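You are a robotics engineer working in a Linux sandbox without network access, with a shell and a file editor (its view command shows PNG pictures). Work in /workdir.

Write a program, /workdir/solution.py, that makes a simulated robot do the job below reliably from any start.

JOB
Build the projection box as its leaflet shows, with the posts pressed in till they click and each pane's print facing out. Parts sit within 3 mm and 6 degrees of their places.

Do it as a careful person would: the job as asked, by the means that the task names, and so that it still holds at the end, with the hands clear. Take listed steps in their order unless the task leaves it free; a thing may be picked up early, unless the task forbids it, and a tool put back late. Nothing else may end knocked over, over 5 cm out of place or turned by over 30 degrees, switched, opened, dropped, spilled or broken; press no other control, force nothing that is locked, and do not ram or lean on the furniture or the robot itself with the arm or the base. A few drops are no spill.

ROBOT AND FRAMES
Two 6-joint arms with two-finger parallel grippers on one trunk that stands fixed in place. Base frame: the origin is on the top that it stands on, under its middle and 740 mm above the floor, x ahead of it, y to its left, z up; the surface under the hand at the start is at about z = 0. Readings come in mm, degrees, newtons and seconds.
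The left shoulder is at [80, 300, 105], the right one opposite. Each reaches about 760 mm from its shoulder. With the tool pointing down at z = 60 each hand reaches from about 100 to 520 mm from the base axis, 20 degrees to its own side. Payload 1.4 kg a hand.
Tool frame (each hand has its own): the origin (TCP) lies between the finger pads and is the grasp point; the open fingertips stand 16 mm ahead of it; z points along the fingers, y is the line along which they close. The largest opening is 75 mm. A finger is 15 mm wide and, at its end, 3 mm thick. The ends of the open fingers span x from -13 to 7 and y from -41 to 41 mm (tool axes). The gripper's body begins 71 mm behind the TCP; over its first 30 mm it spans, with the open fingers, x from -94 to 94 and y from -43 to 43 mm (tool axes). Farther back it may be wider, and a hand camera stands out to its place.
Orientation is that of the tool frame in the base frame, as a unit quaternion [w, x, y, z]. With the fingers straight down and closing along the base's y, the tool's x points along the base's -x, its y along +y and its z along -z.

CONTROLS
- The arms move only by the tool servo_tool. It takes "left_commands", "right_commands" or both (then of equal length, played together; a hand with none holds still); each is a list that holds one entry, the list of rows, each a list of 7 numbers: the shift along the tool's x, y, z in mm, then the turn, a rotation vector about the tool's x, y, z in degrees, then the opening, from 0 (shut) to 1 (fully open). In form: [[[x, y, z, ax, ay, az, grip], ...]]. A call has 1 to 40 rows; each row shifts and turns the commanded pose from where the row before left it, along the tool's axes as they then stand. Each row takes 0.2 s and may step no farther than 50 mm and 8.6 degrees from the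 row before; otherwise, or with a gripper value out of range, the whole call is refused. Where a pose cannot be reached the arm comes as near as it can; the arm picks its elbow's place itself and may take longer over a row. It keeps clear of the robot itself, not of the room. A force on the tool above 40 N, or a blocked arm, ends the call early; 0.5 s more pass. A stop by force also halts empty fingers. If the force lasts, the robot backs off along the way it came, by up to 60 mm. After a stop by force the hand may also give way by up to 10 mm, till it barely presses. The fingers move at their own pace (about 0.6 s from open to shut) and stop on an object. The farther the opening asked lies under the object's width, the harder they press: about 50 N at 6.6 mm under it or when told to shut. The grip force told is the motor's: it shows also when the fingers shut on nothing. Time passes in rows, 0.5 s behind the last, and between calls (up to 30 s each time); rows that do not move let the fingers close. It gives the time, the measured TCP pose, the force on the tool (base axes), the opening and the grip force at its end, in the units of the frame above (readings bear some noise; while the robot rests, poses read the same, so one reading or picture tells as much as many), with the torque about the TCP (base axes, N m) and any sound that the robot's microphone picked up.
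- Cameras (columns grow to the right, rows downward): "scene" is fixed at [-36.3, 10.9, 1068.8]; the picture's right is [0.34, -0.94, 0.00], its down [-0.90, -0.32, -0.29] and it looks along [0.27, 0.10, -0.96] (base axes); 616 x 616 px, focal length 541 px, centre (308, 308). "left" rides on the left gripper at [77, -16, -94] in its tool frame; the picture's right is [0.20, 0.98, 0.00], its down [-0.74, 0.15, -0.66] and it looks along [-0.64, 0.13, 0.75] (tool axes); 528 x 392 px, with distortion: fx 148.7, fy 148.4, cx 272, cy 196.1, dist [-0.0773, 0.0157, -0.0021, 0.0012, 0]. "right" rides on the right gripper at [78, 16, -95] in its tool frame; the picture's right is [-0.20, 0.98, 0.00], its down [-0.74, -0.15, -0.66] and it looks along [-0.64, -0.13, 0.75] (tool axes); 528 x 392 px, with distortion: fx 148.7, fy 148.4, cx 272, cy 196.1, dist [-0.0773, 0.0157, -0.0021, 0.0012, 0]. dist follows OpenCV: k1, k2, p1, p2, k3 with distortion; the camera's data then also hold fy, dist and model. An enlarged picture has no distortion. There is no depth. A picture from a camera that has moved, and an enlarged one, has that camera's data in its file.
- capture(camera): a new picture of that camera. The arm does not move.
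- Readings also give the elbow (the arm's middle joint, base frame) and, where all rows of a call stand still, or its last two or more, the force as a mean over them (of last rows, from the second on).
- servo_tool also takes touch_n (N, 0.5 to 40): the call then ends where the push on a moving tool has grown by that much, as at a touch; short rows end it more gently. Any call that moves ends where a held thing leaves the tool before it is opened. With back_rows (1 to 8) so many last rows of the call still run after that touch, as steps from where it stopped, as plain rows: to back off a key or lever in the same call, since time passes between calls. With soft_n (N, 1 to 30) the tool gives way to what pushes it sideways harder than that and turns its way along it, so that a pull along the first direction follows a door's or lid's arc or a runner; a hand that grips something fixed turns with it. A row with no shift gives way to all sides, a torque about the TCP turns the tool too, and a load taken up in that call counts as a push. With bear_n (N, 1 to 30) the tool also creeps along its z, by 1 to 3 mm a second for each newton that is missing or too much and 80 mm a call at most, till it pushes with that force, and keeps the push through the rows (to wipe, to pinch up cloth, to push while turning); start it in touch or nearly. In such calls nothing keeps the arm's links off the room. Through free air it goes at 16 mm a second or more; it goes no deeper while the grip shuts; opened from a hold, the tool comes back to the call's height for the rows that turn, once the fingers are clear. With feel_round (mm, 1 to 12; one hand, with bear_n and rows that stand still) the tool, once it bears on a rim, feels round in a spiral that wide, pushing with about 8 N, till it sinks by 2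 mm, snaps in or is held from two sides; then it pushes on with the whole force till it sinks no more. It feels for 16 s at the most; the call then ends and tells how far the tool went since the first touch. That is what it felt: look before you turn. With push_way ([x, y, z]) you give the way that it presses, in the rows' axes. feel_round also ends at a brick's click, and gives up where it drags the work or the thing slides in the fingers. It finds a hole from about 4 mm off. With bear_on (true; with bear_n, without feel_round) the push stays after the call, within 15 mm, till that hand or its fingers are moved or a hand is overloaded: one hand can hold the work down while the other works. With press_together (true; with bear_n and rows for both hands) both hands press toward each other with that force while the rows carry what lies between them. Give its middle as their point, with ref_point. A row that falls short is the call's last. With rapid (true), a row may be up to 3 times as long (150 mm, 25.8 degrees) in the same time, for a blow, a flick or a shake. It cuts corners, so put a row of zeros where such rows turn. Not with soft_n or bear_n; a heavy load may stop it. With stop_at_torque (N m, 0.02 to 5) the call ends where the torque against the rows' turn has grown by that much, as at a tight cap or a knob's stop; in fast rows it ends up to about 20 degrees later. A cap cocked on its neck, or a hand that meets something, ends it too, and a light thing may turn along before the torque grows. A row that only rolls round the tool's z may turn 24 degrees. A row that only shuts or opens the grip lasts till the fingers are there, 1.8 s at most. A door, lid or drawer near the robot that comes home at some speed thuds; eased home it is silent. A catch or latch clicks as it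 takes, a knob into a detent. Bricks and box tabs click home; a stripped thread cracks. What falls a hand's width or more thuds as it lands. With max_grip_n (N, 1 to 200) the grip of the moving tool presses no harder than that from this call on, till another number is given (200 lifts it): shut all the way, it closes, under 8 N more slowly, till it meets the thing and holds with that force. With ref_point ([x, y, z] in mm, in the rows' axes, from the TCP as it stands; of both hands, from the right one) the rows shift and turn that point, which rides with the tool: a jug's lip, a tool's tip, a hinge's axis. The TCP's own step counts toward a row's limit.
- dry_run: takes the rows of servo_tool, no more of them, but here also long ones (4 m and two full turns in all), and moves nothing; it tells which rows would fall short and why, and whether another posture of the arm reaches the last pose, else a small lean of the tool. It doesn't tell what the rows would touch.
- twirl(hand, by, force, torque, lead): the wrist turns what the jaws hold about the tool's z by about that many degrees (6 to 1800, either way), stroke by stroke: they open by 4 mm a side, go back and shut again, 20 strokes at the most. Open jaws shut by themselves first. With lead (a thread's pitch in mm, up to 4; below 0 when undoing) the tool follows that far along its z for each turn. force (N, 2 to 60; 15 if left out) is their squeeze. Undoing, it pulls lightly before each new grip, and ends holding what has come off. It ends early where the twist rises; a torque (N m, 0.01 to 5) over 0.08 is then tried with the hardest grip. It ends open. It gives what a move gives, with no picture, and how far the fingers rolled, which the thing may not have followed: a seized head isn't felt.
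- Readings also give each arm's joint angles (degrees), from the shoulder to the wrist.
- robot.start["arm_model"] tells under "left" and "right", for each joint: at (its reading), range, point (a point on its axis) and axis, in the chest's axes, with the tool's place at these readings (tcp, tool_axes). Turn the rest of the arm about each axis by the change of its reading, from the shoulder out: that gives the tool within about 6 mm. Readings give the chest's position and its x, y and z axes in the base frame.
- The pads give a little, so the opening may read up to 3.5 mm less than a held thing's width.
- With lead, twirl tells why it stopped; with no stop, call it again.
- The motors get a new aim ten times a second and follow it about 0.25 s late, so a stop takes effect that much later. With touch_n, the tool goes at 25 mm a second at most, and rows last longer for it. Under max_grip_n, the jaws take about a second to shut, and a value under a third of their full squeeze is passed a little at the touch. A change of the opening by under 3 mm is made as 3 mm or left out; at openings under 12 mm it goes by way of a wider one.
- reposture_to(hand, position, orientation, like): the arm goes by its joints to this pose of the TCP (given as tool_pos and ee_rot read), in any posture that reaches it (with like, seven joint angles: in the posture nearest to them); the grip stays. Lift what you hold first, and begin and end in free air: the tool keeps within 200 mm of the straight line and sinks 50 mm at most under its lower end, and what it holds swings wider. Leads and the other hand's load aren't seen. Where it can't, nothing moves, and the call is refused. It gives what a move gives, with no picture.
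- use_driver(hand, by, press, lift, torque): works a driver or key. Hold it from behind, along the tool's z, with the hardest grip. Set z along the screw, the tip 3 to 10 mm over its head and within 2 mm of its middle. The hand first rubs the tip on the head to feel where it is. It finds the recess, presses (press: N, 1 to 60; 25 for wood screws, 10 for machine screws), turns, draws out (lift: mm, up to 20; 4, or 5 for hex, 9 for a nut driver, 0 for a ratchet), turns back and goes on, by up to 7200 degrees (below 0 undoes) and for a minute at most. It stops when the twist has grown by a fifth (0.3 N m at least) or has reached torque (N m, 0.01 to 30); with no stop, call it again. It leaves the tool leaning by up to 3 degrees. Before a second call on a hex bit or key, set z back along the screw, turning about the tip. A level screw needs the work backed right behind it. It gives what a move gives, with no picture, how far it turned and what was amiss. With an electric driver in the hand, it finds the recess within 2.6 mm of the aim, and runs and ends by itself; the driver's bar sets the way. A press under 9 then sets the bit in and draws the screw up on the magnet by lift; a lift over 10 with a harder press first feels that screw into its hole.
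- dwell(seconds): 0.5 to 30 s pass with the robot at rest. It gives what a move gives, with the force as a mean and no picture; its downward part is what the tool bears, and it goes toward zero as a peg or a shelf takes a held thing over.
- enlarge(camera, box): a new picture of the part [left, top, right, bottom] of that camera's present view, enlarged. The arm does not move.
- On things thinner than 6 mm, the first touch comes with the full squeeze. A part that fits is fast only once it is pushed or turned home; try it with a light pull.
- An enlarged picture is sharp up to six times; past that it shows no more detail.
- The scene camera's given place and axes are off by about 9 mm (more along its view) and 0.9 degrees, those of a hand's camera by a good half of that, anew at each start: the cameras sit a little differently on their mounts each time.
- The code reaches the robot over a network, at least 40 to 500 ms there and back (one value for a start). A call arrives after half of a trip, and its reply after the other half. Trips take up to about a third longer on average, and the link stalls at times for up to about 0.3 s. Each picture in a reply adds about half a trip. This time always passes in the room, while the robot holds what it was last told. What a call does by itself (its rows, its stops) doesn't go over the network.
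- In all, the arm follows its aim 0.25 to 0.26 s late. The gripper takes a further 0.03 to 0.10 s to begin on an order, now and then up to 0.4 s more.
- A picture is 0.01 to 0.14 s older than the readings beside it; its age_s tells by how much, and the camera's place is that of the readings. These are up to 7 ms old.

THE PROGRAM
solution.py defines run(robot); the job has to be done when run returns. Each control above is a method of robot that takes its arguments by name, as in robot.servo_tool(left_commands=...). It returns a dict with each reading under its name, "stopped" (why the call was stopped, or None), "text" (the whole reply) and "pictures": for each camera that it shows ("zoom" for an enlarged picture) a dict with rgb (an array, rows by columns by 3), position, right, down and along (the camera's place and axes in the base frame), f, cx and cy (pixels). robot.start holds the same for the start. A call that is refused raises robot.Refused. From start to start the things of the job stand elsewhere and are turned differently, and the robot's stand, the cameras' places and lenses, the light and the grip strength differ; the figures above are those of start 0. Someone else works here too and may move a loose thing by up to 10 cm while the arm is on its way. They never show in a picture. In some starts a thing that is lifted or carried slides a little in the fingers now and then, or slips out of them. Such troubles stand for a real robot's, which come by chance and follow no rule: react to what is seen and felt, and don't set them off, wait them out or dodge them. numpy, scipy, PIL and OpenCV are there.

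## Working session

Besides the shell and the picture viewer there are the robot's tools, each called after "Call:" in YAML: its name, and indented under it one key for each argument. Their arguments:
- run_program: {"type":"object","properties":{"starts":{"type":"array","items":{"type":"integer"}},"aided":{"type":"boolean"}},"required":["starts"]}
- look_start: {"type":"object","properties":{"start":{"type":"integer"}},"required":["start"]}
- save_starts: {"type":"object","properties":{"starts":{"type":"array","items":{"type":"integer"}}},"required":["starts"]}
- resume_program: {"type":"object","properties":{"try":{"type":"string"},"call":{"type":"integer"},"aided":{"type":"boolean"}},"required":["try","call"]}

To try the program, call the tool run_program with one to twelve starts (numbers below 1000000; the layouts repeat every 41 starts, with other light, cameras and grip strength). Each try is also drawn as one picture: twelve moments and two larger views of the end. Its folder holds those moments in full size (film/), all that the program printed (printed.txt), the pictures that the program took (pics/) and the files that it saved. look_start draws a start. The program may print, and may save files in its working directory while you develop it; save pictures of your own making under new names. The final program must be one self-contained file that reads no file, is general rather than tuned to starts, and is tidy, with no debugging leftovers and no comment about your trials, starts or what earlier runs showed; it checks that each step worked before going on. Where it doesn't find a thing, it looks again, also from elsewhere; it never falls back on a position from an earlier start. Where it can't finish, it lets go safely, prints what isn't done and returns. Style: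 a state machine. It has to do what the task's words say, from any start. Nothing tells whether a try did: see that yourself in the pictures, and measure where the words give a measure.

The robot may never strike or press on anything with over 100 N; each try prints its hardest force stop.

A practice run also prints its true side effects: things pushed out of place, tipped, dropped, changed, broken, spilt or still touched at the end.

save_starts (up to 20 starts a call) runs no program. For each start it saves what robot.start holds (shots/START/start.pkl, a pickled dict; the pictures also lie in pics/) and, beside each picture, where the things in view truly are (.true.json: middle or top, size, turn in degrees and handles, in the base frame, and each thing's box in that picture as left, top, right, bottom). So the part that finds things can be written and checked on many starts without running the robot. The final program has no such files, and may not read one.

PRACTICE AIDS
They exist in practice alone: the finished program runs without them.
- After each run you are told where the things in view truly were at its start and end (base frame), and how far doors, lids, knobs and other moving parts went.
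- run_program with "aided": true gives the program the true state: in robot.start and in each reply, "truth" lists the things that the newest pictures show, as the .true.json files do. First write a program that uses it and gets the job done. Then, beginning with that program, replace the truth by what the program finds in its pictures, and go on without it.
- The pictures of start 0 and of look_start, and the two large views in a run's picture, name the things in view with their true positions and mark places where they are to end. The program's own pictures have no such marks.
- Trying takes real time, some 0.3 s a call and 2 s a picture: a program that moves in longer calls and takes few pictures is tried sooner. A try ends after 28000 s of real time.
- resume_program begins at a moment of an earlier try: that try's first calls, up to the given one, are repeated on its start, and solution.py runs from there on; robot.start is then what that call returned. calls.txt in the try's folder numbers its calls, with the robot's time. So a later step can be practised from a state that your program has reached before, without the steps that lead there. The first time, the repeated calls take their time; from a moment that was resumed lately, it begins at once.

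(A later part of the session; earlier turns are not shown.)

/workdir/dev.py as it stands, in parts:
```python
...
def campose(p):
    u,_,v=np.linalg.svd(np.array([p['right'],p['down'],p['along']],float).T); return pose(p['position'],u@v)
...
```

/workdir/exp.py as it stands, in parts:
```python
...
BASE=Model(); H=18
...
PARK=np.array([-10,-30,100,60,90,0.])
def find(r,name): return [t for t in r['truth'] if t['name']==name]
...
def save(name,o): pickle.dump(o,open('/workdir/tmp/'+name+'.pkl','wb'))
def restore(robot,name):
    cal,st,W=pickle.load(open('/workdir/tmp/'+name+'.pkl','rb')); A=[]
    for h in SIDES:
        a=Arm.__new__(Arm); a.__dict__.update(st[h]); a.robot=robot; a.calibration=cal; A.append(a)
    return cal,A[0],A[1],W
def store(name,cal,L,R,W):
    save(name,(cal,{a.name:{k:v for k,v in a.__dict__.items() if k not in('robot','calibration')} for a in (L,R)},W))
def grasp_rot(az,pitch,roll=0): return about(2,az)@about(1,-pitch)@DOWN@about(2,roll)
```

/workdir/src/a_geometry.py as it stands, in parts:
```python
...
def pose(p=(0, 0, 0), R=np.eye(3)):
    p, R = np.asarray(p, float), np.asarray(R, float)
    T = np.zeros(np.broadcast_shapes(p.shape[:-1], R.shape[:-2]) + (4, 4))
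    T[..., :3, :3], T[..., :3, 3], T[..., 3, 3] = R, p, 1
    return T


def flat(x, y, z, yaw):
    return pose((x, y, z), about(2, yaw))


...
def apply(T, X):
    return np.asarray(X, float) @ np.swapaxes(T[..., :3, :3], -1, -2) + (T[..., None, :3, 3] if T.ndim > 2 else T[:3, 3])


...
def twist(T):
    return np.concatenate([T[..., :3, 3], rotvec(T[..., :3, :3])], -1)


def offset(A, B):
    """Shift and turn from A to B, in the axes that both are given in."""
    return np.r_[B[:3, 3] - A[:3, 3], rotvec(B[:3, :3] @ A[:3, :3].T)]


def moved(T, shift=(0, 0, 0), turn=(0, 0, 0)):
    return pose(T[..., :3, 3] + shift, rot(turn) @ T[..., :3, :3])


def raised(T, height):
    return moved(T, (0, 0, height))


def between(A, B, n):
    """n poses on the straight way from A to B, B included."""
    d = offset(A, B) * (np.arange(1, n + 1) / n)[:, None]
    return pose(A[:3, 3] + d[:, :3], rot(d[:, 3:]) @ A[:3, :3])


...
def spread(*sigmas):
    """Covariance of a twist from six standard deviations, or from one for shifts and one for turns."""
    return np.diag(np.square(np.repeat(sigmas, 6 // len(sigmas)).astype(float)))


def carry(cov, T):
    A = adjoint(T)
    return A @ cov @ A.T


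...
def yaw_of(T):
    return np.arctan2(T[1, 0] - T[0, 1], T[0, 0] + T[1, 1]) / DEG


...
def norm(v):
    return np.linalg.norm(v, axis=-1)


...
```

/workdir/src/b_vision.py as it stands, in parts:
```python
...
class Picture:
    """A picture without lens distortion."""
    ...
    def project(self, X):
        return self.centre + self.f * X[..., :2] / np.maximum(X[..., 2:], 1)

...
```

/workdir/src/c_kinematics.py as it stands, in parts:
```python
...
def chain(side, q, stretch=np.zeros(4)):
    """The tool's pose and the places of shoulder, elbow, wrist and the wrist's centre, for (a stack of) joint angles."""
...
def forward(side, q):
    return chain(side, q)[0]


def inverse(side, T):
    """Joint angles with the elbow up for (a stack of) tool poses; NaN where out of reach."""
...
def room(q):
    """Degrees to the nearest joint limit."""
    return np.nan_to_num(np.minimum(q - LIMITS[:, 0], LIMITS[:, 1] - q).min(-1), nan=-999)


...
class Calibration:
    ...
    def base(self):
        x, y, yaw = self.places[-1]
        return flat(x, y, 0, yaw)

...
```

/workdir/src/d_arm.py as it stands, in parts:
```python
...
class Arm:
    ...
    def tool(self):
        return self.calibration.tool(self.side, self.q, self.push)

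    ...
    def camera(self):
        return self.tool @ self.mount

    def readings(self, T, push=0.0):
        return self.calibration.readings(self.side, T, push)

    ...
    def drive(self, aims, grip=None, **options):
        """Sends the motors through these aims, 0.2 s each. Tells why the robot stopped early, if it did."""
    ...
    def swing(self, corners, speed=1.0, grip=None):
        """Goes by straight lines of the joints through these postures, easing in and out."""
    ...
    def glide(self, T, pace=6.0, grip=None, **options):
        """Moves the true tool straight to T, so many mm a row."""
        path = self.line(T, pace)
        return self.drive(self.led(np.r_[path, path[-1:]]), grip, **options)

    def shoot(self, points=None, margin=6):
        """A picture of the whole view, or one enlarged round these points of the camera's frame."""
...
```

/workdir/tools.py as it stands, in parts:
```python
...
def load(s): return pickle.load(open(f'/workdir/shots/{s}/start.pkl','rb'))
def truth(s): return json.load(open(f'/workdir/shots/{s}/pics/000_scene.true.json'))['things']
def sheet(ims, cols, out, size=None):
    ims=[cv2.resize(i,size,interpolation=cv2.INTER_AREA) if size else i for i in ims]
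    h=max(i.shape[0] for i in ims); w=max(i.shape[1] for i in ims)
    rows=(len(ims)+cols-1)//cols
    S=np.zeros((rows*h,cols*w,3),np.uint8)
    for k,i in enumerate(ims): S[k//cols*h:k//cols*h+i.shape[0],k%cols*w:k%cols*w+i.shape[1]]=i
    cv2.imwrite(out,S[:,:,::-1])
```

```bash
cd /workdir && cat dev.py tools.py exp.py solution.py geo0.py
```

```text
import glob, pickle, json, time, sys, os
for _f in sorted(glob.glob('/workdir/src/*.py')): exec(compile(open(_f).read(),_f,'exec'))
from tools import sheet, load, truth
np.set_printoptions(precision=2,suppress=True,linewidth=170)
def campose(p):
    u,_,v=np.linalg.svd(np.array([p['right'],p['down'],p['along']],float).T); return pose(p['position'],u@v)
def overlay(pic,items,scale=2,blockers=None):
    im=cv2.resize(pic.rgb,None,fx=scale,fy=scale,interpolation=cv2.INTER_CUBIC)
    for model,X in items:
        e=Edges(model.visible(inv(X)[:3,3],blockers and blockers.at(inv(X))),pic,X,4.0)
        if not len(e.P): continue
        pl,st=e.peaks(2.5); ok=((abs(pl)<1.3)&(st>.3)).any(1)
        for u,o in zip(e.uv,ok):
            cv2.circle(im,tuple(int(v*16) for v in (u+.5)*scale-.5),int(9*scale),(0,255,0) if o else (255,0,255),-1,cv2.LINE_AA,4)
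    return im
import pickle, json, numpy as np, cv2
def load(s): return pickle.load(open(f'/workdir/shots/{s}/start.pkl','rb'))
def truth(s): return json.load(open(f'/workdir/shots/{s}/pics/000_scene.true.json'))['things']
def sheet(ims, cols, out, size=None):
    ims=[cv2.resize(i,size,interpolation=cv2.INTER_AREA) if size else i for i in ims]
    h=max(i.shape[0] for i in ims); w=max(i.shape[1] for i in ims)
    rows=(len(ims)+cols-1)//cols
    S=np.zeros((rows*h,cols*w,3),np.uint8)
    for k,i in enumerate(ims): S[k//cols*h:k//cols*h+i.shape[0],k%cols*w:k%cols*w+i.shape[1]]=i
    cv2.imwrite(out,S[:,:,::-1])
from dev import *
BASE=Model(); H=18
BASE.rectangle((-100,100),(-100,100),H,BRIGHT,EZ,5)
for x,y in itertools.product((-65,65),repeat=2): BASE.rectangle((x-6.25,x+6.25),(y-6.25,y+6.25),H,DARK,EZ)
BASE.rectangle((80,94),(-35,35),H,GREEN,EZ); BASE.rectangle((-35,35),(-94,-80),H,BLUE,EZ)
PARK=np.array([-10,-30,100,60,90,0.])
def find(r,name): return [t for t in r['truth'] if t['name']==name]
def setup(robot,n=6):
    st=robot.start
    cal=Calibration({s:inv(read_pose(st,h))@camera_pose(st['pictures'][h]) for h,s in SIDES.items()})
    A={h:Arm(robot,h,cal) for h in SIDES}
    b=find(st,'projection base')[0]; B0=flat(*b['centre'][:2],0,b['yaw']); cal.new_place(B0); X=B0[:3,3]+18*EZ
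    for a in A.values():
        a.glide(moved(a.tool,(0,0,80),(0,-30,0)),20); a.swing(PARK)
    rng=np.random.default_rng(1)
    for h,a in A.items():
        k=0
        while k<n:
            q=np.array([rng.uniform(-20,85),rng.uniform(-45,45),rng.uniform(50,140),rng.uniform(-10,83),rng.uniform(45,135),rng.uniform(-110,110)*(k>0)])
            T,L=chain(a.side,q); C=T@a.mount; Xc=apply(inv(C),X)
            if T[2,3]<175 or C[2,3]<200 or L[3,2]<230 or max(T[0,3],C[0,3],L[3,0])>450 or T[0,3]<170 or C[0,3]<150: continue
            if not(Xc[2]>100 and abs(Xc[0]/Xc[2])<.9 and -1<Xc[1]/Xc[2]<-.15): continue
            d=C[:3,3]-X
            if norm(d)>380 or d[2]<.6*norm(d): continue
            P=forward(a.side,a.q+(q-a.q)*np.linspace(0,1,8)[:,None])
            if min(P[:,2,3].min(),(P@a.mount)[:,2,3].min()-25)<160: continue
            a.swing(q); X0=inv(a.camera)@cal.base()
            p=a.shoot(apply(X0,BASE.rows[::20,:3]),25 if k==0 else 10)
            f=fit(BASE,[p],[X0],carry(cal.doubt(a.side,a.q),inv(X0))+spread(3,3,.1,.1,.1,1.5),tries=3000)
            print(h,k,f.share,twist(inv(X0)@f.X))
            if f.share>.7: cal.learn(a.side,a.q,a.push,f); k+=1
        a.swing(PARK)
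    return cal,A['left'],A['right'],cal.base()@inv(B0)
def save(name,o): pickle.dump(o,open('/workdir/tmp/'+name+'.pkl','wb'))
def restore(robot,name):
    cal,st,W=pickle.load(open('/workdir/tmp/'+name+'.pkl','rb')); A=[]
    for h in SIDES:
        a=Arm.__new__(Arm); a.__dict__.update(st[h]); a.robot=robot; a.calibration=cal; A.append(a)
    return cal,A[0],A[1],W
def store(name,cal,L,R,W):
    save(name,(cal,{a.name:{k:v for k,v in a.__dict__.items() if k not in('robot','calibration')} for a in (L,R)},W))
def grasp_rot(az,pitch,roll=0): return about(2,az)@about(1,-pitch)@DOWN@about(2,roll)
import sys
sys.path.insert(0,'/workdir')
from exp import *
def run(robot):
    cal,L,R,W=setup(robot); store('s2',cal,L,R,W); print('setup done',R.reply['t'])
    out=[]
    sc=robot.start['pictures']['scene']; S=camera_pose(sc); P=Picture(sc)
    def scene(X,r):
        u=P.project(apply(inv(S),X)); h=r*sc['f']/1200
        return robot.enlarge(camera='scene',box=[int(u[0]-h),int(u[1]-h),int(u[0]+h),int(u[1]+h)])['pictures']['zoom']
    out.append(('base',scene(cal.base()[:3,3],150),cal.base()))
    for roll,g in [(0,1),(90,1),(90,0),(0,0)]:
        T=pose((400,0,300),grasp_rot(40,88,roll)); R.swing(R.readings(T),grip=g); T=R.tool
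        out.append(('grip',scene(apply(T,(-10,0,-80)),170),T,R.width))
        out.append(('grip',scene(apply(T,(-10,0,-30)),70),T,R.width))
    for g in (1,.5,.25,0):
        R.drive([R.aim]*4,g)
        out.append(('own',R.shoot(apply(inv(R.mount),[[0,-42,16],[0,42,16],[-30,42,-50],[-30,-42,-50]])),R.mount,R.width))
    save('grip',out)
    r=robot.dry_run(right_commands=[[[0,0,0,0,0,0,0]]]); print(r['text'])
    r=robot.dry_run(right_commands=[[[0,0,600,0,0,0,0]]]); print(r['text'])
    R.swing(PARK)
    X=apply(cal.base(),(-30,30,18))
    T=pose(X+60*EZ,grasp_rot(-40,10)); L.swing(L.readings(raised(T,80)),grip=0); L.glide(T); print(offset(T,L.tool))
    for n in (3,8):
        a0=L.aim.copy(); q0=L.q.copy()
        s=L.glide(raised(T,-55),3,touch_n=n); print(s,L.reply['text'],offset(T,L.tool),L.force)
        q1=L.q.copy()
        L.drive([L.aim]*3); print(offset(T,L.tool),L.force)
        L.glide(T); print('back',offset(T,L.tool),'lag',L.aim-L.q,L.force)
from lib import *
import json, glob
from scipy.optimize import least_squares
def loadpic(path):
    p=json.load(open(path+'.json')); p={k:(np.array(v) if isinstance(v,list) else v) for k,v in p.items()}
    p['rgb']=cv2.imread(path+'.png')[:,:,::-1].copy(); return p
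def pnp(p,X,uv,T0):
    f=lambda x:(project(p,apply(T0@pose(x[:3],rot(x[3:])),X))-uv).ravel()
    s=least_squares(f,np.zeros(6)); return T0@pose(s.x[:3],rot(s.x[3:])), np.sqrt(np.mean(s.fun**2))
def rectify(p,T,o,a,b,ra,rb,res):
    A,B=np.meshgrid(np.arange(ra[0],ra[1],res)+res/2,np.arange(rb[1],rb[0],-res)-res/2)
    X=np.array(o)+A[...,None]*np.array(a)+B[...,None]*np.array(b)
    uv=project(p,apply(T,X)).astype(np.float32)-PO
    return cv2.remap(p['rgb'],uv[...,0],uv[...,1],cv2.INTER_CUBIC)
PO=0.5
def grid(im,ra,rb,res,step=10):
    im=im.copy()
    for x in np.arange(np.ceil(ra[0]/step)*step,ra[1],step):
        u=int(round((x-ra[0])/res)); im[:,u]=im[:,u]*.6+np.array([255,0,0])*.4; cv2.putText(im,'%d'%x,(u+1,10),0,.35,(255,0,0),1)
    for y in np.arange(np.ceil((rb[0]+1e-3)/step)*step,rb[1],step):
        v=int(round((rb[1]-y)/res)); im[v]=im[v]*.6+np.array([255,0,0])*.4; cv2.putText(im,'%d'%y,(0,v-1),0,.35,(255,0,0),1)
    return im
def segfit(views,model,par0,free,rng=(12,6,3,2),verbose=True,prior=None):
    """views: list of [pic,T]; model(par,camcentre)-> list of (A,B) visible segments"""
    par=dict(par0)
    for R in rng:
        obs=[]
        for p,T in views:
            img=cv2.GaussianBlur(p['rgb'].astype(np.float32),(0,0),max(.7,R/6)); H,W=img.shape[:2]
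            S=model(par); C=inv(T)[:3,3]; ob=[]
            for k,(A,B,vis) in enumerate(S):
                A=np.array(A,float);B=np.array(B,float)
                if not vis(C): continue
                if min(apply(T,[A,B])[:,2])<10: continue
                a,b=project(p,apply(T,[A,B])); L=np.linalg.norm(b-a)
                if L<3: continue
                n=np.array([a[1]-b[1],b[0]-a[0]])/L
                for t in np.linspace(.15,.85,int(min(30,max(2,L/5)))):
                    c=project(p,apply(T,A+t*(B-A)))
                    if not(R+2<c[0]<W-R-2 and R+2<c[1]<H-R-2): continue
                    s=np.arange(-R-1,R+1.01,.25); q=(c+s[:,None]*n-PO).astype(np.float32)
                    pr=cv2.remap(img,q[None,:,0],q[None,:,1],cv2.INTER_CUBIC)[0]
                    g=np.linalg.norm(pr[4:]-pr[:-4],axis=1); s=s[2:-2]
                    gg=g*np.exp(-.5*(s/R)**2); i=gg.argmax()
                    while 0<i<len(g)-1 and g[i]<max(g[i-1],g[i+1]): i+=1 if g[i+1]>g[i-1] else -1
                    if 0<i<len(g)-1 and g[i]>3:
                        d=s[i]+.125*(g[i-1]-g[i+1])/(g[i-1]-2*g[i]+g[i+1]-1e-9)
                        ob.append((k,t,*(c+d*n),*n))
            obs.append(np.array(ob))
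        def res(x):
            pp=dict(par); pp.update(zip(free,x[6*len(views):])); S=model(pp)
            A=np.array([s[0] for s in S],float);B=np.array([s[1] for s in S],float); out=[]
            for i,((p,T),o) in enumerate(zip(views,obs)):
                k=o[:,0].astype(int); X=A[k]+o[:,1:2]*(B[k]-A[k]); d=x[6*i:6*i+6]
                out.append(((project(p,apply(T@pose(d[:3],rot(d[3:])),X))-o[:,2:4])*o[:,4:6]).sum(1)); out.append(d*.002)
            out.append((x[6*len(views):]-[par0[k] for k in free])*.05)
            return np.concatenate(out)
        s=least_squares(res,np.r_[np.zeros(6*len(views)),[par[k] for k in free]],loss='cauchy',f_scale=max(.3,R/5),max_nfev=40)
        par.update(zip(free,s.x[6*len(views):]))
        for i,v in enumerate(views): d=s.x[6*i:6*i+6]; v[1]=v[1]@pose(d[:3],rot(d[3:]))
        if verbose: print(R,'med',np.median(np.abs(s.fun)).round(3),{k:round(float(par[k]),2) for k in free})
    return par
def draw(p,T,S):
    im=cv2.resize(p['rgb'],None,fx=2,fy=2,interpolation=cv2.INTER_CUBIC); C=inv(T)[:3,3]
    for A,B,vis in S:
        if vis(C) and min(apply(T,[A,B])[:,2])>10:
            a,b=(project(p,apply(T,[A,B]))*2-.5)*16
            cv2.line(im,tuple(map(int,a)),tuple(map(int,b)),(255,0,255),1,cv2.LINE_AA,4)
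    return im
always=lambda C:True
def rect(x0,x1,y0,y1,z,vis=always):
    c=[(x0,y0,z),(x1,y0,z),(x1,y1,z),(x0,y1,z)]; return [(c[i],c[(i+1)%4],vis) for i in range(4)]
def boxe(lo,hi,skip=lambda a,b:False):
    out=[]
    for ax in range(3):
        u,v=[i for i in range(3) if i!=ax]
        for su in (0,1):
            for sv in (0,1):
                A=list(lo);B=list(lo); B[ax]=hi[ax]
                A[u]=B[u]=(lo,hi)[su][u]; A[v]=B[v]=(lo,hi)[sv][v]
                if skip(A,B): continue
                out.append((A,B,(lambda C,A=A,u=u,v=v,su=su,sv=sv:((C[u]-A[u])*(2*su-1)>0) or ((C[v]-A[v])*(2*sv-1)>0))))
    return out
def circ(c,r,n=16,ax=(0,1),vis=always):
    P=np.tile(np.array(c,float),(n+1,1)); a=np.linspace(0,2*np.pi,n+1); r=r/np.cos(np.pi/n*.8)
    P[:,ax[0]]+=r*np.cos(a);P[:,ax[1]]+=r*np.sin(a); return [(P[i],P[i+1],vis) for i in range(n)]
```

```bash
cd /workdir && cat > g7.py <<'E'
from dev import *
o=pickle.load(open('tmp/grip.pkl','rb'))
ims=[x[1]['rgb'] for x in o if x[0]=='grip']
sheet(ims,4,'tmp/a.png',(480,480))
sheet([x[1].rgb for x in o if x[0]=='own'],2,'tmp/b.png')
E
python3 g7.py; cat runs/011_start2/calls.txt | cut -c1-110 | sed -n 25,36p; ls start0 start0/pics; ls runs
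```

```text
25 76.8 s enlarge
26 83.3 s servo_tool
27 83.5 s enlarge
28 90.5 s servo_tool
29 90.7 s enlarge
30 95.2 s servo_tool
31 95.4 s enlarge
32 99.9 s servo_tool
33 100.1 s enlarge
34 100.4 s enlarge
35 105.6 s servo_tool
36 105.8 s enlarge
start0:
pics

start0/pics:
000_left.json
000_left.png
000_right.json
000_right.png
000_scene.json
000_scene.png
002_start1
005_start2
006_start2
007_start2
008_start2
009_start2
010_start2
010_start5
010_start9
011_start2
```

View /workdir/tmp/a.png

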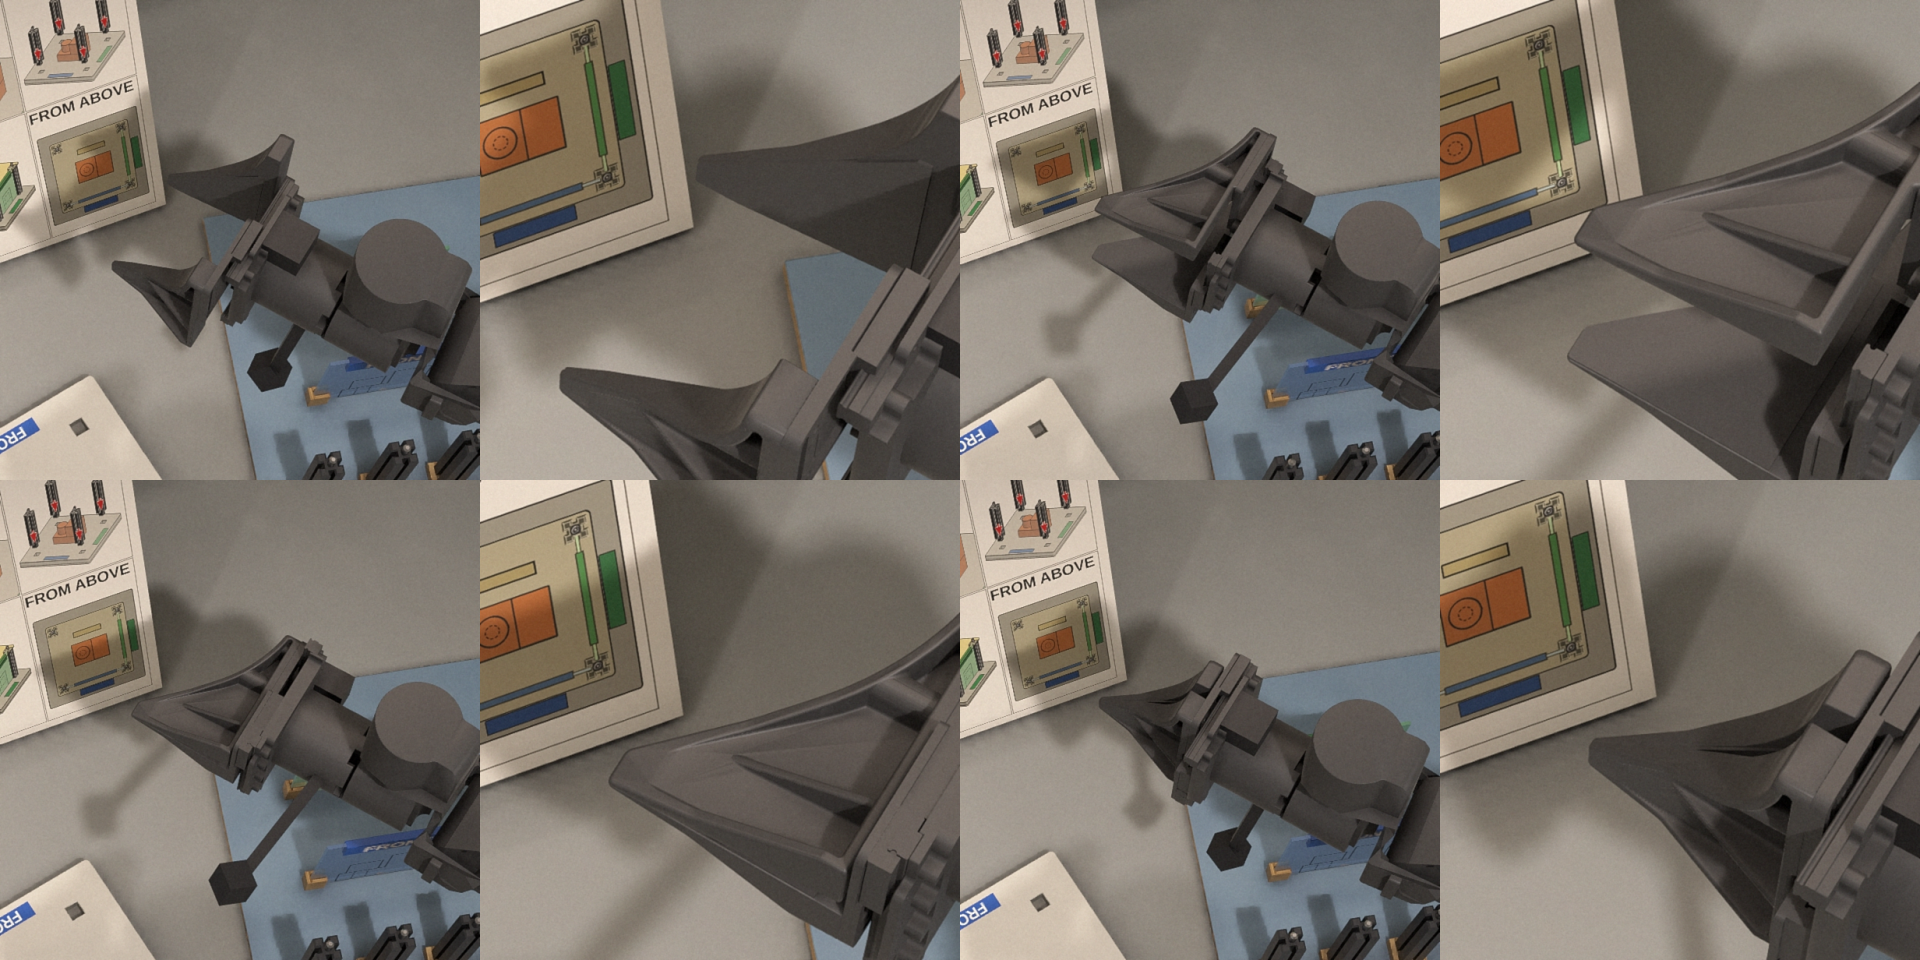

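View /workdir/tmp/b.png

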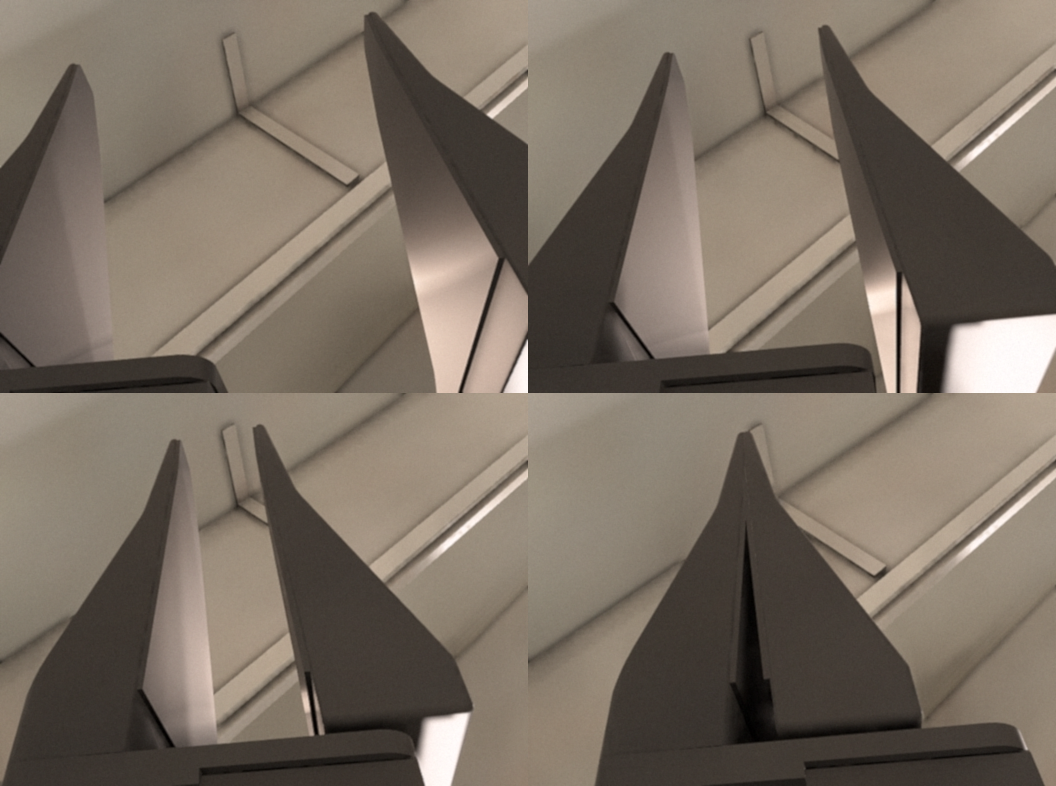

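```bash
cd /workdir && cat > g8.py <<'E'
from exp import *
o=pickle.load(open('tmp/grip.pkl','rb'))
p=Picture(o[0][1]); S=campose(o[0][1]); B=o[0][2]
f=fit(BASE,[p],[inv(S)@B],carry(spread(10,1),inv(inv(S)@B)),tries=3000); print(f.share,twist(inv(inv(S)@B)@f.X))
S2=B@inv(f.X); print(offset(S,S2))
def rect(pic,X,o,a,b,ra,rb,res):
    A,Bb=np.meshgrid(np.arange(ra[0],ra[1],res)+res/2,np.arange(rb[1],rb[0],-res)-res/2)
    P=np.array(o)+A[...,None]*np.array(a)+Bb[...,None]*np.array(b)
    uv=pic.project(apply(X,P)).astype(np.float32)
    im=cv2.remap(pic.rgb,uv[...,0],uv[...,1],cv2.INTER_CUBIC); im=np.clip(im*1.4,0,255).astype(np.uint8)
    for x in np.arange(np.ceil(ra[0]/20)*20,ra[1],20):
        u=int(round((x-ra[0])/res)); im[:,u]=im[:,u]*.6+np.array([255,0,0])*.4; cv2.putText(im,'%d'%x,(u+1,10),0,.35,(255,0,0),1)
    for y in np.arange(np.ceil((rb[0]+1e-3)/20)*20,rb[1],20):
        v=int(round((rb[1]-y)/res)); im[v]=im[v]*.6+np.array([255,0,0])*.4; cv2.putText(im,'%d'%y,(0,v-1),0,.35,(255,0,0),1)
    return im
ims=[]
for k,(org,b) in zip((1,3,5,7),[((0,0,0),EY),((0,37.5*1,0),EX),((0,0,0),EX),((0,0,0),EY)]):
    _,d,T,w=o[k]; X=inv(S2)@T; print(inv(X)[:3,3],w)
    ims.append(rect(Picture(d),X,org,EZ,b,(-230,30),(-120,120),.36))
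sheet(ims,2,'tmp/a.png')
E
python3 g8.py
```

```text
1.0 [13.31 23.67  1.7   0.55 -0.73 -2.7 ]
[ 2.33 -8.44 -7.13 -0.59 -0.7   2.7 ]
[-1099.01   482.1   -236.25] 75.0
[ 471.04 1104.44 -229.55] 75.0
[ 481.85 1099.75 -224.73] 0.0
[-1102.11   484.05  -236.6 ] 0.0
```

View /workdir/tmp/a.png

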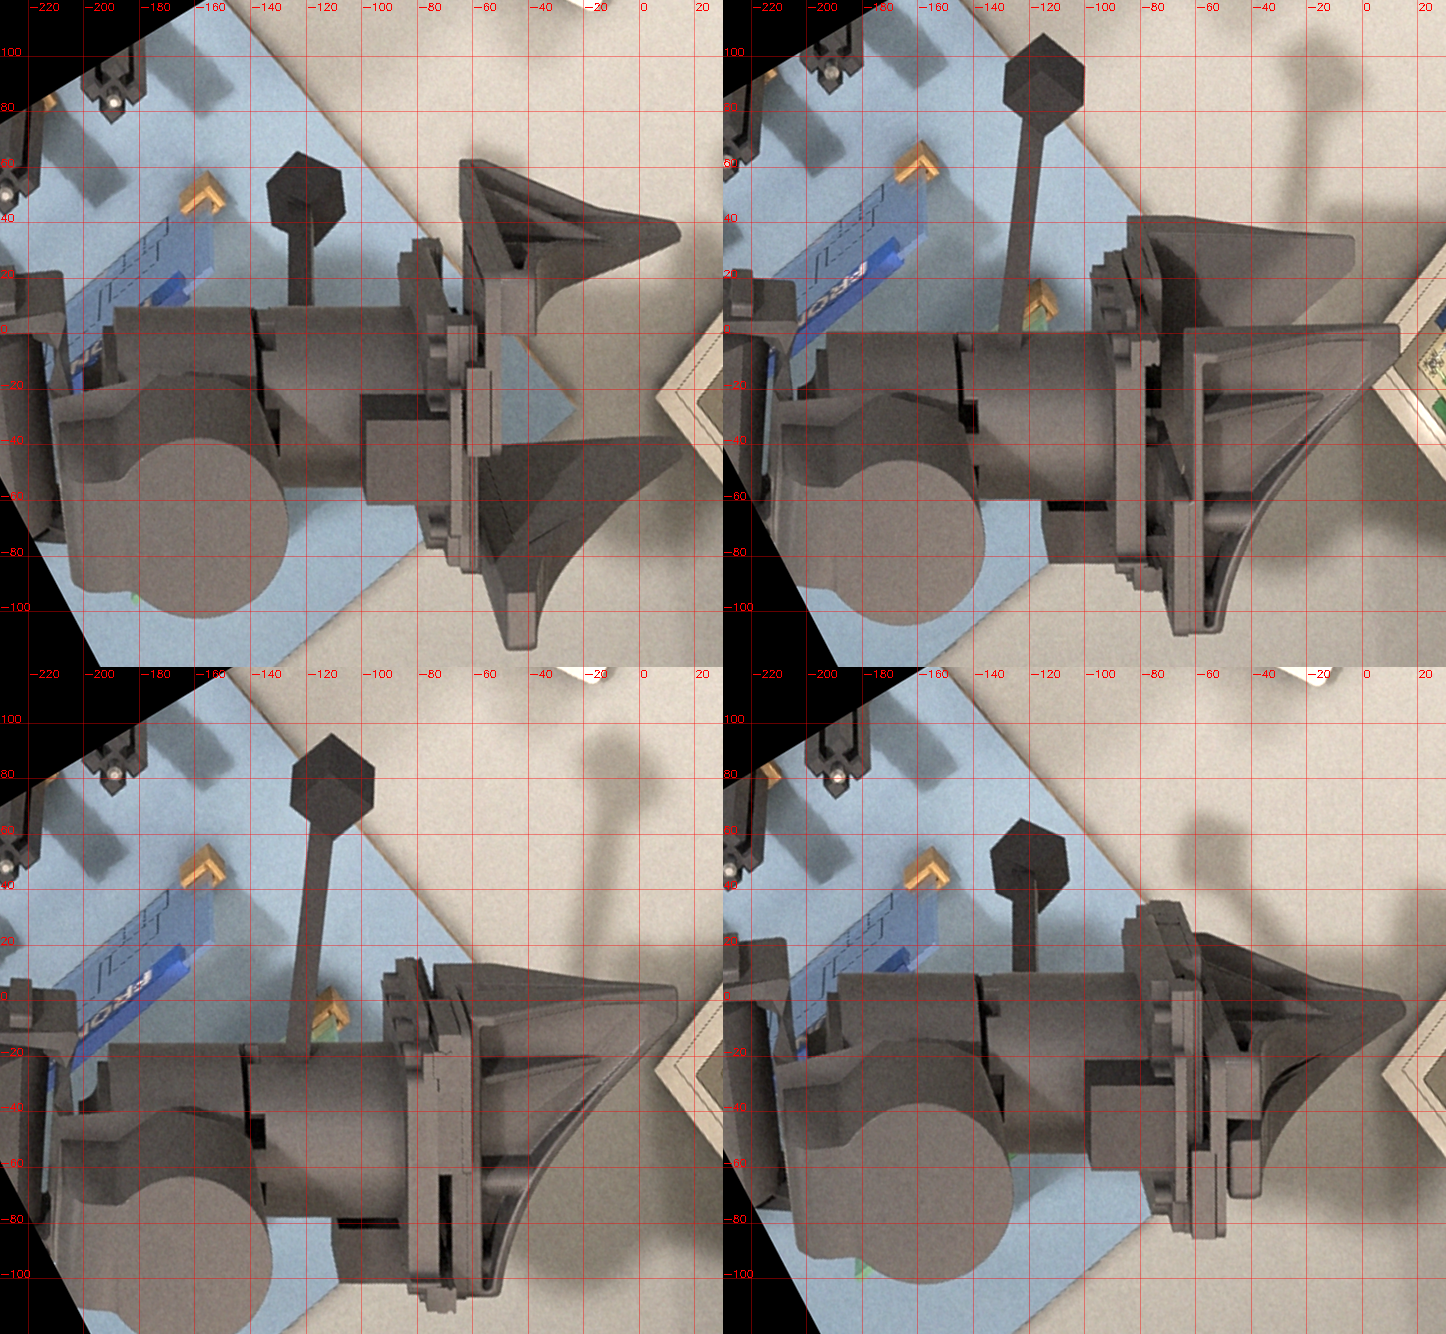

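```bash
cd /workdir && python3 -c "
from tools import *
import json
d=json.load(open('shots/2/pics/000_scene.true.json'))
print([k for k in d if k!='things'])
for t in truth(2): print(t)
"; cat > solution.py <<'E'
import sys
sys.path.insert(0,'/workdir')
from exp import *
def run(robot):
    cal,L,R,W=restore(robot,'s2')
    B=cal.base(); print(B[:3,3],yaw_of(B))
    X=apply(B,(-30,30,18))
    T=pose(X+60*EZ,grasp_rot(-40,10)); L.swing(L.readings(raised(T,80)),grip=0); L.glide(T)
    s=L.glide(raised(T,-55),3,touch_n=4); print(s,L.force)
    T=L.tool
    L.glide(raised(T,-8),3); print(L.force,offset(T,L.tool))
    for k in range(3):
        A=forward(L.side,L.aim); s=L.drive(inverse(L.side,between(A,moved(A,(0,10,0)),4))); print(s,L.force,offset(T,L.tool))
        print(find(robot.capture(camera='scene'),'projection base'))
    L.glide(raised(L.tool,60))
E
```

```text
['time_s']
{'name': 'projection base', 'centre': [281.0, 103.0, 15.0], 'size': [200.0, 200.0, 30.0], 'yaw': 101.0, 'tilt': 0, 'foot_top_z': [0.0, 30.0], 'box': [242, 225, 389, 369]}
{'name': 'orange step block', 'centre': [197.0, 561.0, 35.0], 'size': [72.0, 48.0, 54.0], 'yaw': 108.0, 'tilt': 13, 'foot_top_z': [0.0, 69.0], 'box': [60, 401, 119, 450]}
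{'name': 'orange round boss', 'centre': [203.0, 419.0, 28.0], 'size': [28.0, 28.0, 40.0], 'yaw': -135.0, 'tilt': 0, 'foot_top_z': [8.0, 48.0], 'box': [156, 384, 174, 402]}
{'name': 'blue pane', 'centre': [298.0, -206.0, 57.0], 'size': [119.0, 7.0, 98.0], 'yaw': -101.0, 'tilt': 2, 'foot_top_z': [8.0, 106.0], 'box': [434, 209, 507, 236]}
{'name': 'green pane', 'centre': [381.0, -223.0, 57.0], 'size': [119.0, 7.0, 98.0], 'yaw': -101.0, 'tilt': 2, 'foot_top_z': [8.0, 106.0], 'box': [425, 165, 496, 194]}
{'name': 'yellow pane', 'centre': [425.0, 476.0, 25.0], 'size': [158.0, 158.0, 21.0], 'yaw': 126.0, 'tilt': 5, 'foot_top_z': [5.0, 45.0], 'box': [43, 239, 158, 350]}
{'name': 'grooved post', 'centre': [227.0, -110.0, 70.0], 'size': [20.0, 20.0, 124.0], 'yaw': -101.0, 'tilt': 0, 'foot_top_z': [8.0, 132.0], 'box': [426, 260, 448, 287]}
{'name': 'grooved post', 'centre': [215.0, -169.0, 70.0], 'size': [20.0, 20.0, 124.0], 'yaw': -101.0, 'tilt': 0, 'foot_top_z': [8.0, 132.0], 'box': [458, 254, 482, 282]}
{'name': 'grooved post', 'centre': [203.0, -228.0, 70.0], 'size': [20.0, 20.0, 124.0], 'yaw': -101.0, 'tilt': 0, 'foot_top_z': [8.0, 132.0], 'box': [489, 249, 516, 277]}
{'name': 'grooved post', 'centre': [191.0, -287.0, 70.0], 'size': [20.0, 20.0, 124.0], 'yaw': -101.0, 'tilt': 0, 'foot_top_z': [8.0, 132.0], 'box': [520, 244, 549, 272]}
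{'name': 'parts board', 'centre': [322.0, -221.0, 14.0], 'size': [260.0, 320.0, 28.0], 'yaw': -101.0, 'tilt': 0, 'foot_top_z': [0.0, 28.0], 'box': [383, 133, 551, 310]}
{'name': 'parts board', 'centre': [356.0, 425.0, 13.0], 'size': [260.0, 320.0, 26.0], 'yaw': -90.0, 'tilt': 0, 'foot_top_z': [0.0, 26.0], 'box': [47, 235, 211, 421]}
{'name': 'projection box leaflet', 'centre': [626.0, 110.0, 133.0], 'size': [420.0, 193.0, 265.0], 'yaw': -90.0, 'tilt': 0, 'foot_top_z': [0.0, 265.0], 'box': [106, 1, 366, 204]}
```

Call:
resume_program:
  try: "011_start2"
  call: 30
  aided: true

```text
start 2: the program ran to its end; ended at 117 s after 11 calls; force stops 0; side effects: none; picture: runs/012_start2/film.png
truly, at the start (base frame, mm): projection base middle [281.0, 103.0, 15.0], turned 101.0 degrees; orange step block middle [197.0, 561.0, 35.0], turned 108.0 degrees; orange round boss middle [203.0, 419.0, 28.0], turned -135.0 degrees; blue pane middle [298.0, -206.0, 57.0], turned -101.0 degrees; green pane middle [381.0, -223.0, 57.0], turned -101.0 degrees; yellow pane middle [425.0, 476.0, 25.0], turned 126.0 degrees; grooved post middle [227.0, -110.0, 70.0], turned -101.0 degrees; grooved post middle [215.0, -169.0, 70.0], turned -101.0 degrees; grooved post middle [203.0, -228.0, 70.0], turned -101.0 degrees; grooved post middle [191.0, -287.0, 70.0], turned -101.0 degrees; parts board middle [322.0, -221.0, 14.0], turned -101.0 degrees; parts board middle [356.0, 425.0, 13.0], turned -90.0 degrees; projection box leaflet middle [626.0, 110.0, 133.0], turned -90.0 degrees
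truly, at the end (base frame, mm): projection base middle [281.0, 103.0, 15.0], turned 101.0 degrees; orange step block middle [197.0, 561.0, 35.0], turned 108.0 degrees; orange round boss middle [203.0, 419.0, 28.0], turned -135.0 degrees; blue pane middle [298.0, -206.0, 57.0], turned -101.0 degrees; green pane middle [381.0, -223.0, 57.0], turned -101.0 degrees; yellow pane middle [425.0, 476.0, 25.0], turned 126.0 degrees; grooved post middle [227.0, -110.0, 70.0], turned -101.0 degrees; grooved post middle [215.0, -169.0, 70.0], turned -101.0 degrees; grooved post middle [203.0, -228.0, 70.0], turned -101.0 degrees; grooved post middle [191.0, -287.0, 70.0], turned -101.0 degrees; parts board middle [322.0, -221.0, 14.0], turned -101.0 degrees; projection box leaflet middle [626.0, 110.0, 133.0], turned -90.0 degrees; parts board middle [356.0, 425.0, 13.0], turned -90.0 degrees
[289.61 107.14   0.  ] 103.47985917880845
stopped in row 19 (left hand): the force on the tool changed by as much as was asked; the commanded pose now lies on the row's line, as far along as the tool got [-0.9  0.5  0.6]
[0.3 0.8 8. ] [-0.46  0.02 -0.01  0.11  0.08 -0.05]
None [ 1.1 -2.6 11.2] [-0.24  1.14  0.01 -0.29 -0.34  0.13]
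[{'name': 'projection base', 'centre': [281.0, 103.0, 15.0], 'size': [200.0, 200.0, 30.0], 'yaw': 101.0, 'tilt': 0, 'foot_top_z': [0.0, 30.0]}]
None [ 0.8 -4.2 10.3] [-0.31  2.1  -0.12 -2.16 -0.61 -0.04]
[{'name': 'projection base', 'centre': [281.0, 103.0, 15.0], 'size': [200.0, 200.0, 30.0], 'yaw': 101.0, 'tilt': 0, 'foot_top_z': [0.0, 30.0]}]
None [ 0.  -5.7  8.5] [-0.09  3.07  0.12 -4.6  -0.37 -0.09]
[{'name': 'projection base', 'centre': [281.0, 103.0, 15.0], 'size': [200.0, 200.0, 30.0], 'yaw': 101.0, 'tilt': 0, 'foot_top_z': [0.0, 30.0]}]
```

```bash
cd /workdir && cat > solution.py <<'E'
import sys
sys.path.insert(0,'/workdir')
from exp import *
def run(robot):
    cal,L,R,W=restore(robot,'s2')
    B=cal.base()
    X=apply(B,(20,0,37))
    T=pose(X,grasp_rot(yaw_of(B)-180,5)); print(L.readings(T)); L.swing(L.readings(raised(T,80)),grip=.7); L.glide(T); print(offset(T,L.tool))
    L.drive([L.aim]*5,0); print(L.width,L.force)
    L.shoot(apply(inv(L.mount),[[0,-42,30],[0,42,30],[-30,42,-20],[-30,-42,-20]]))
    T=L.tool
    for k in range(4):
        A=forward(L.side,L.aim); s=L.drive(inverse(L.side,between(A,moved(A,(0,0,0),(0,0,10)),4))); print(s,L.force,L.reply['left_wrist_torque'],offset(T,L.tool))
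        print(find(robot.capture(camera='scene'),'projection base'))
    A=forward(L.side,L.aim); s=L.drive(inverse(L.side,between(A,moved(A,(0,0,0),(0,0,-40)),8)))
    for k in range(3):
        A=forward(L.side,L.aim); s=L.drive(inverse(L.side,between(A,moved(A,(0,0,10)),4))); print(s,L.force,L.width,offset(T,L.tool))
        print(find(robot.capture(camera='scene'),'projection base'))
    A=forward(L.side,L.aim); s=L.drive(inverse(L.side,between(A,moved(A,(0,0,-30)),8)))
    L.drive([L.aim]*5,.7)
    L.glide(raised(L.tool,60))
E
```

```text
(no output)
```

Call:
resume_program:
  try: "011_start2"
  call: 30
  aided: true

```text
start 2: the program ran to its end; ended at 129 s after 22 calls; force stops 0; side effects: none; picture: runs/013_start2/film.png
truly, at the start (base frame, mm): projection base middle [281.0, 103.0, 15.0], turned 101.0 degrees; orange step block middle [197.0, 561.0, 35.0], turned 108.0 degrees; orange round boss middle [203.0, 419.0, 28.0], turned -135.0 degrees; blue pane middle [298.0, -206.0, 57.0], turned -101.0 degrees; green pane middle [381.0, -223.0, 57.0], turned -101.0 degrees; yellow pane middle [425.0, 476.0, 25.0], turned 126.0 degrees; grooved post middle [227.0, -110.0, 70.0], turned -101.0 degrees; grooved post middle [215.0, -169.0, 70.0], turned -101.0 degrees; grooved post middle [203.0, -228.0, 70.0], turned -101.0 degrees; grooved post middle [191.0, -287.0, 70.0], turned -101.0 degrees; parts board middle [322.0, -221.0, 14.0], turned -101.0 degrees; parts board middle [356.0, 425.0, 13.0], turned -90.0 degrees; projection box leaflet middle [626.0, 110.0, 133.0], turned -90.0 degrees
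truly, at the end (base frame, mm): projection base middle [269.0, 105.0, 15.0], turned 104.0 degrees; orange step block middle [197.0, 561.0, 35.0], turned 108.0 degrees; orange round boss middle [203.0, 419.0, 28.0], turned -135.0 degrees; blue pane middle [298.0, -206.0, 57.0], turned -101.0 degrees; green pane middle [381.0, -223.0, 57.0], turned -101.0 degrees; yellow pane middle [425.0, 476.0, 25.0], turned 126.0 degrees; grooved post middle [227.0, -110.0, 70.0], turned -101.0 degrees; grooved post middle [215.0, -169.0, 70.0], turned -101.0 degrees; grooved post middle [203.0, -228.0, 70.0], turned -101.0 degrees; grooved post middle [191.0, -287.0, 70.0], turned -101.0 degrees; parts board middle [356.0, 425.0, 13.0], turned -90.0 degrees; parts board middle [322.0, -221.0, 14.0], turned -101.0 degrees; projection box leaflet middle [626.0, 110.0, 133.0], turned -90.0 degrees
[ 44.16   9.91 113.44  52.61  88.98 -41.  ]
[ 0.43  1.07  2.24 -0.34 -0.17  0.24]
30.4 [0.82 1.34 3.16]
None [-0.4  2.4  3.1] [0.01, 0.15, -0.36] [ 0.4  -0.54 -0.31  0.58 -0.17  6.31]
[{'name': 'projection base', 'centre': [281.0, 103.0, 15.0], 'size': [200.0, 200.0, 30.0], 'yaw': 101.0, 'tilt': 0, 'foot_top_z': [0.0, 30.0]}]
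None [-1.6  2.2  3.9] [-0.05, 0.15, -0.41] [ 0.68 -1.89 -0.6   0.88 -0.37 15.75]
[{'name': 'projection base', 'centre': [281.0, 103.0, 15.0], 'size': [200.0, 200.0, 30.0], 'yaw': 101.0, 'tilt': 0, 'foot_top_z': [0.0, 30.0]}]
None [-2.6  3.2  2.9] [-0.16, 0.17, 0.03] [ 0.26 -0.21 -0.82  1.03  0.41 28.44]
[{'name': 'projection base', 'centre': [281.0, 103.0, 15.0], 'size': [200.0, 200.0, 30.0], 'yaw': 101.0, 'tilt': 0, 'foot_top_z': [0.0, 30.0]}]
None [0.1 2.7 1.8] [-0.11, 0.25, -0.11] [ 7.36  3.   -1.49  1.55 -0.78 38.65]
[{'name': 'projection base', 'centre': [281.0, 102.0, 15.0], 'size': [200.0, 200.0, 30.0], 'yaw': 101.0, 'tilt': 0, 'foot_top_z': [0.0, 30.0]}]
None [ 3.1  2.3 -2.2] 6.5 [ 9.19  4.04 -1.73  1.72 -1.37  2.33]
[{'name': 'projection base', 'centre': [281.0, 102.0, 15.0], 'size': [200.0, 200.0, 30.0], 'yaw': 101.0, 'tilt': 0, 'foot_top_z': [0.0, 30.0]}]
None [ 1.5  1.9 -9.6] 6.5 [ 2.58  5.66 -1.45  2.16  0.12  1.69]
[{'name': 'projection base', 'centre': [273.0, 103.0, 15.0], 'size': [200.0, 200.0, 30.0], 'yaw': 103.0, 'tilt': 0, 'foot_top_z': [0.0, 30.0]}]
None [ -0.5   1.1 -11.7] 6.5 [-2.95  7.35  1.07  2.72  1.51  1.39]
[{'name': 'projection base', 'centre': [269.0, 105.0, 17.0], 'size': [200.0, 200.0, 30.0], 'yaw': 104.0, 'tilt': 1, 'foot_top_z': [0.0, 34.0]}]
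```

View /workdir/runs/013_start2/film.png

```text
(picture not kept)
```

```bash
cd /workdir && cat >> exp.py <<'E'
LOG=[]
_drive=Arm.drive
def _logged(self,aims,grip=None,**o):
    s=_drive(self,aims,grip,**o)
    LOG.append((self.side,self.aim.copy(),self.q.copy(),self.force.copy(),np.array(self.reply[self.name+'_wrist_torque']),s))
    return s
Arm.drive=_logged
def true_pose(r,name,W,near=None):
    c=find(r,name)
    if near is not None: c=sorted(c,key=lambda t:norm(np.array(t['centre'][:2])-near[:2]))
    return W@flat(*c[0]['centre'],c[0]['yaw'])
def view_pose(arm,X,eye,rng=np.random.default_rng(0),low=150):
    """readings that put the camera near eye with X in its free view"""
    n=40000
    q=rng.uniform([-60,-50,20,-80,10,-110],[110,80,170,83,170,110],(n,6))
    def cost(q):
        T,Lk=chain(arm.side,q); C=T@arm.mount; Xc=apply(inv(C),np.array(X)[None])[:,0]; u=Xc[:,:2]/np.maximum(Xc[:,2:],1)
        tip=T[:,:3,3]
        return norm(C[:,:3,3]-eye)+100*np.maximum(abs(u[:,0])-.7,0)+200*np.maximum(abs(u[:,1]+.6)-.3,0)+300*(Xc[:,2]<20)+3*np.maximum(low-np.minimum(tip[:,2],Lk[:,3,2]-60),0)+3*np.maximum(80-norm(tip-X),0)+20*np.maximum(5-room(q),0)
    for s in (10,5,2,1):
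        b=q[np.argsort(cost(q))[:20]]; q=np.r_[b,b[rng.integers(20,size=3000)]+rng.normal(size=(3000,6))*s]
    c=cost(q); return q[c.argmin()]
def zoom(arm,X,r):
    X=np.array(X,float); return arm.shoot(apply(inv(arm.camera),X+r*np.r_[np.eye(3),-np.eye(3)]),0)
E
cat > solution.py <<'E'
import sys
sys.path.insert(0,'/workdir')
from exp import *
def run(robot):
    cal,L,R,W=restore(robot,'s2'); out=[]
    B=cal.base(); P=W@flat(227,-110,70,-101)
    T=pose(apply(P,(0,0,40)),grasp_rot(yaw_of(P)+180,25)); print(R.readings(T),R.readings(raised(T,60)))
    R.swing(R.readings(raised(T,70)),grip=.6); R.glide(raised(T,45))
    out.append(('top',zoom(R,apply(P,(0,0,50)),20),R.camera,P))
    out.append(('post',zoom(R,apply(P,(0,0,0)),65),R.camera,P))
    R.glide(T); print(offset(T,R.tool))
    out.append(('post',zoom(R,apply(P,(0,0,0)),65),R.camera,P))
    R.drive([R.aim]*5,0); print(R.width,R.force,offset(T,R.tool))
    G=inv(R.tool)@P
    out.append(('post',zoom(R,apply(P,(0,0,0)),65),R.camera,P))
    R.glide(raised(R.tool,60),3); print(R.width,R.force)
    out.append(('socket',zoom(R,apply(P,(0,0,-52)),25),R.camera,P))
    P=R.tool@G
    out.append(('tenon',zoom(R,apply(P,(0,0,-52)),20),R.camera,P))
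    T=pose((330,-60,330),grasp_rot(45,60)); R.swing(R.readings(T)); P=R.tool@G; print(P[:3,3])
    for X,d in (((0,0,-52),(-30,110,10)),((0,0,-52),(70,90,-20)),((0,0,-52),(10,90,70))):
        X=apply(P,X); q=view_pose(L,X,X+d); L.swing(q); print(L.camera[:3,3]-X,L.tool[:3,3])
        out.append(('tenon',zoom(L,X,18),L.camera,P)); out.append(('post',zoom(L,P[:3,3],65),L.camera,P))
    L.swing(PARK)
    save('post',out); store('s2post',cal,L,R,W); save('G',G); save('log1',LOG)
E
```

```text
(no output)
```

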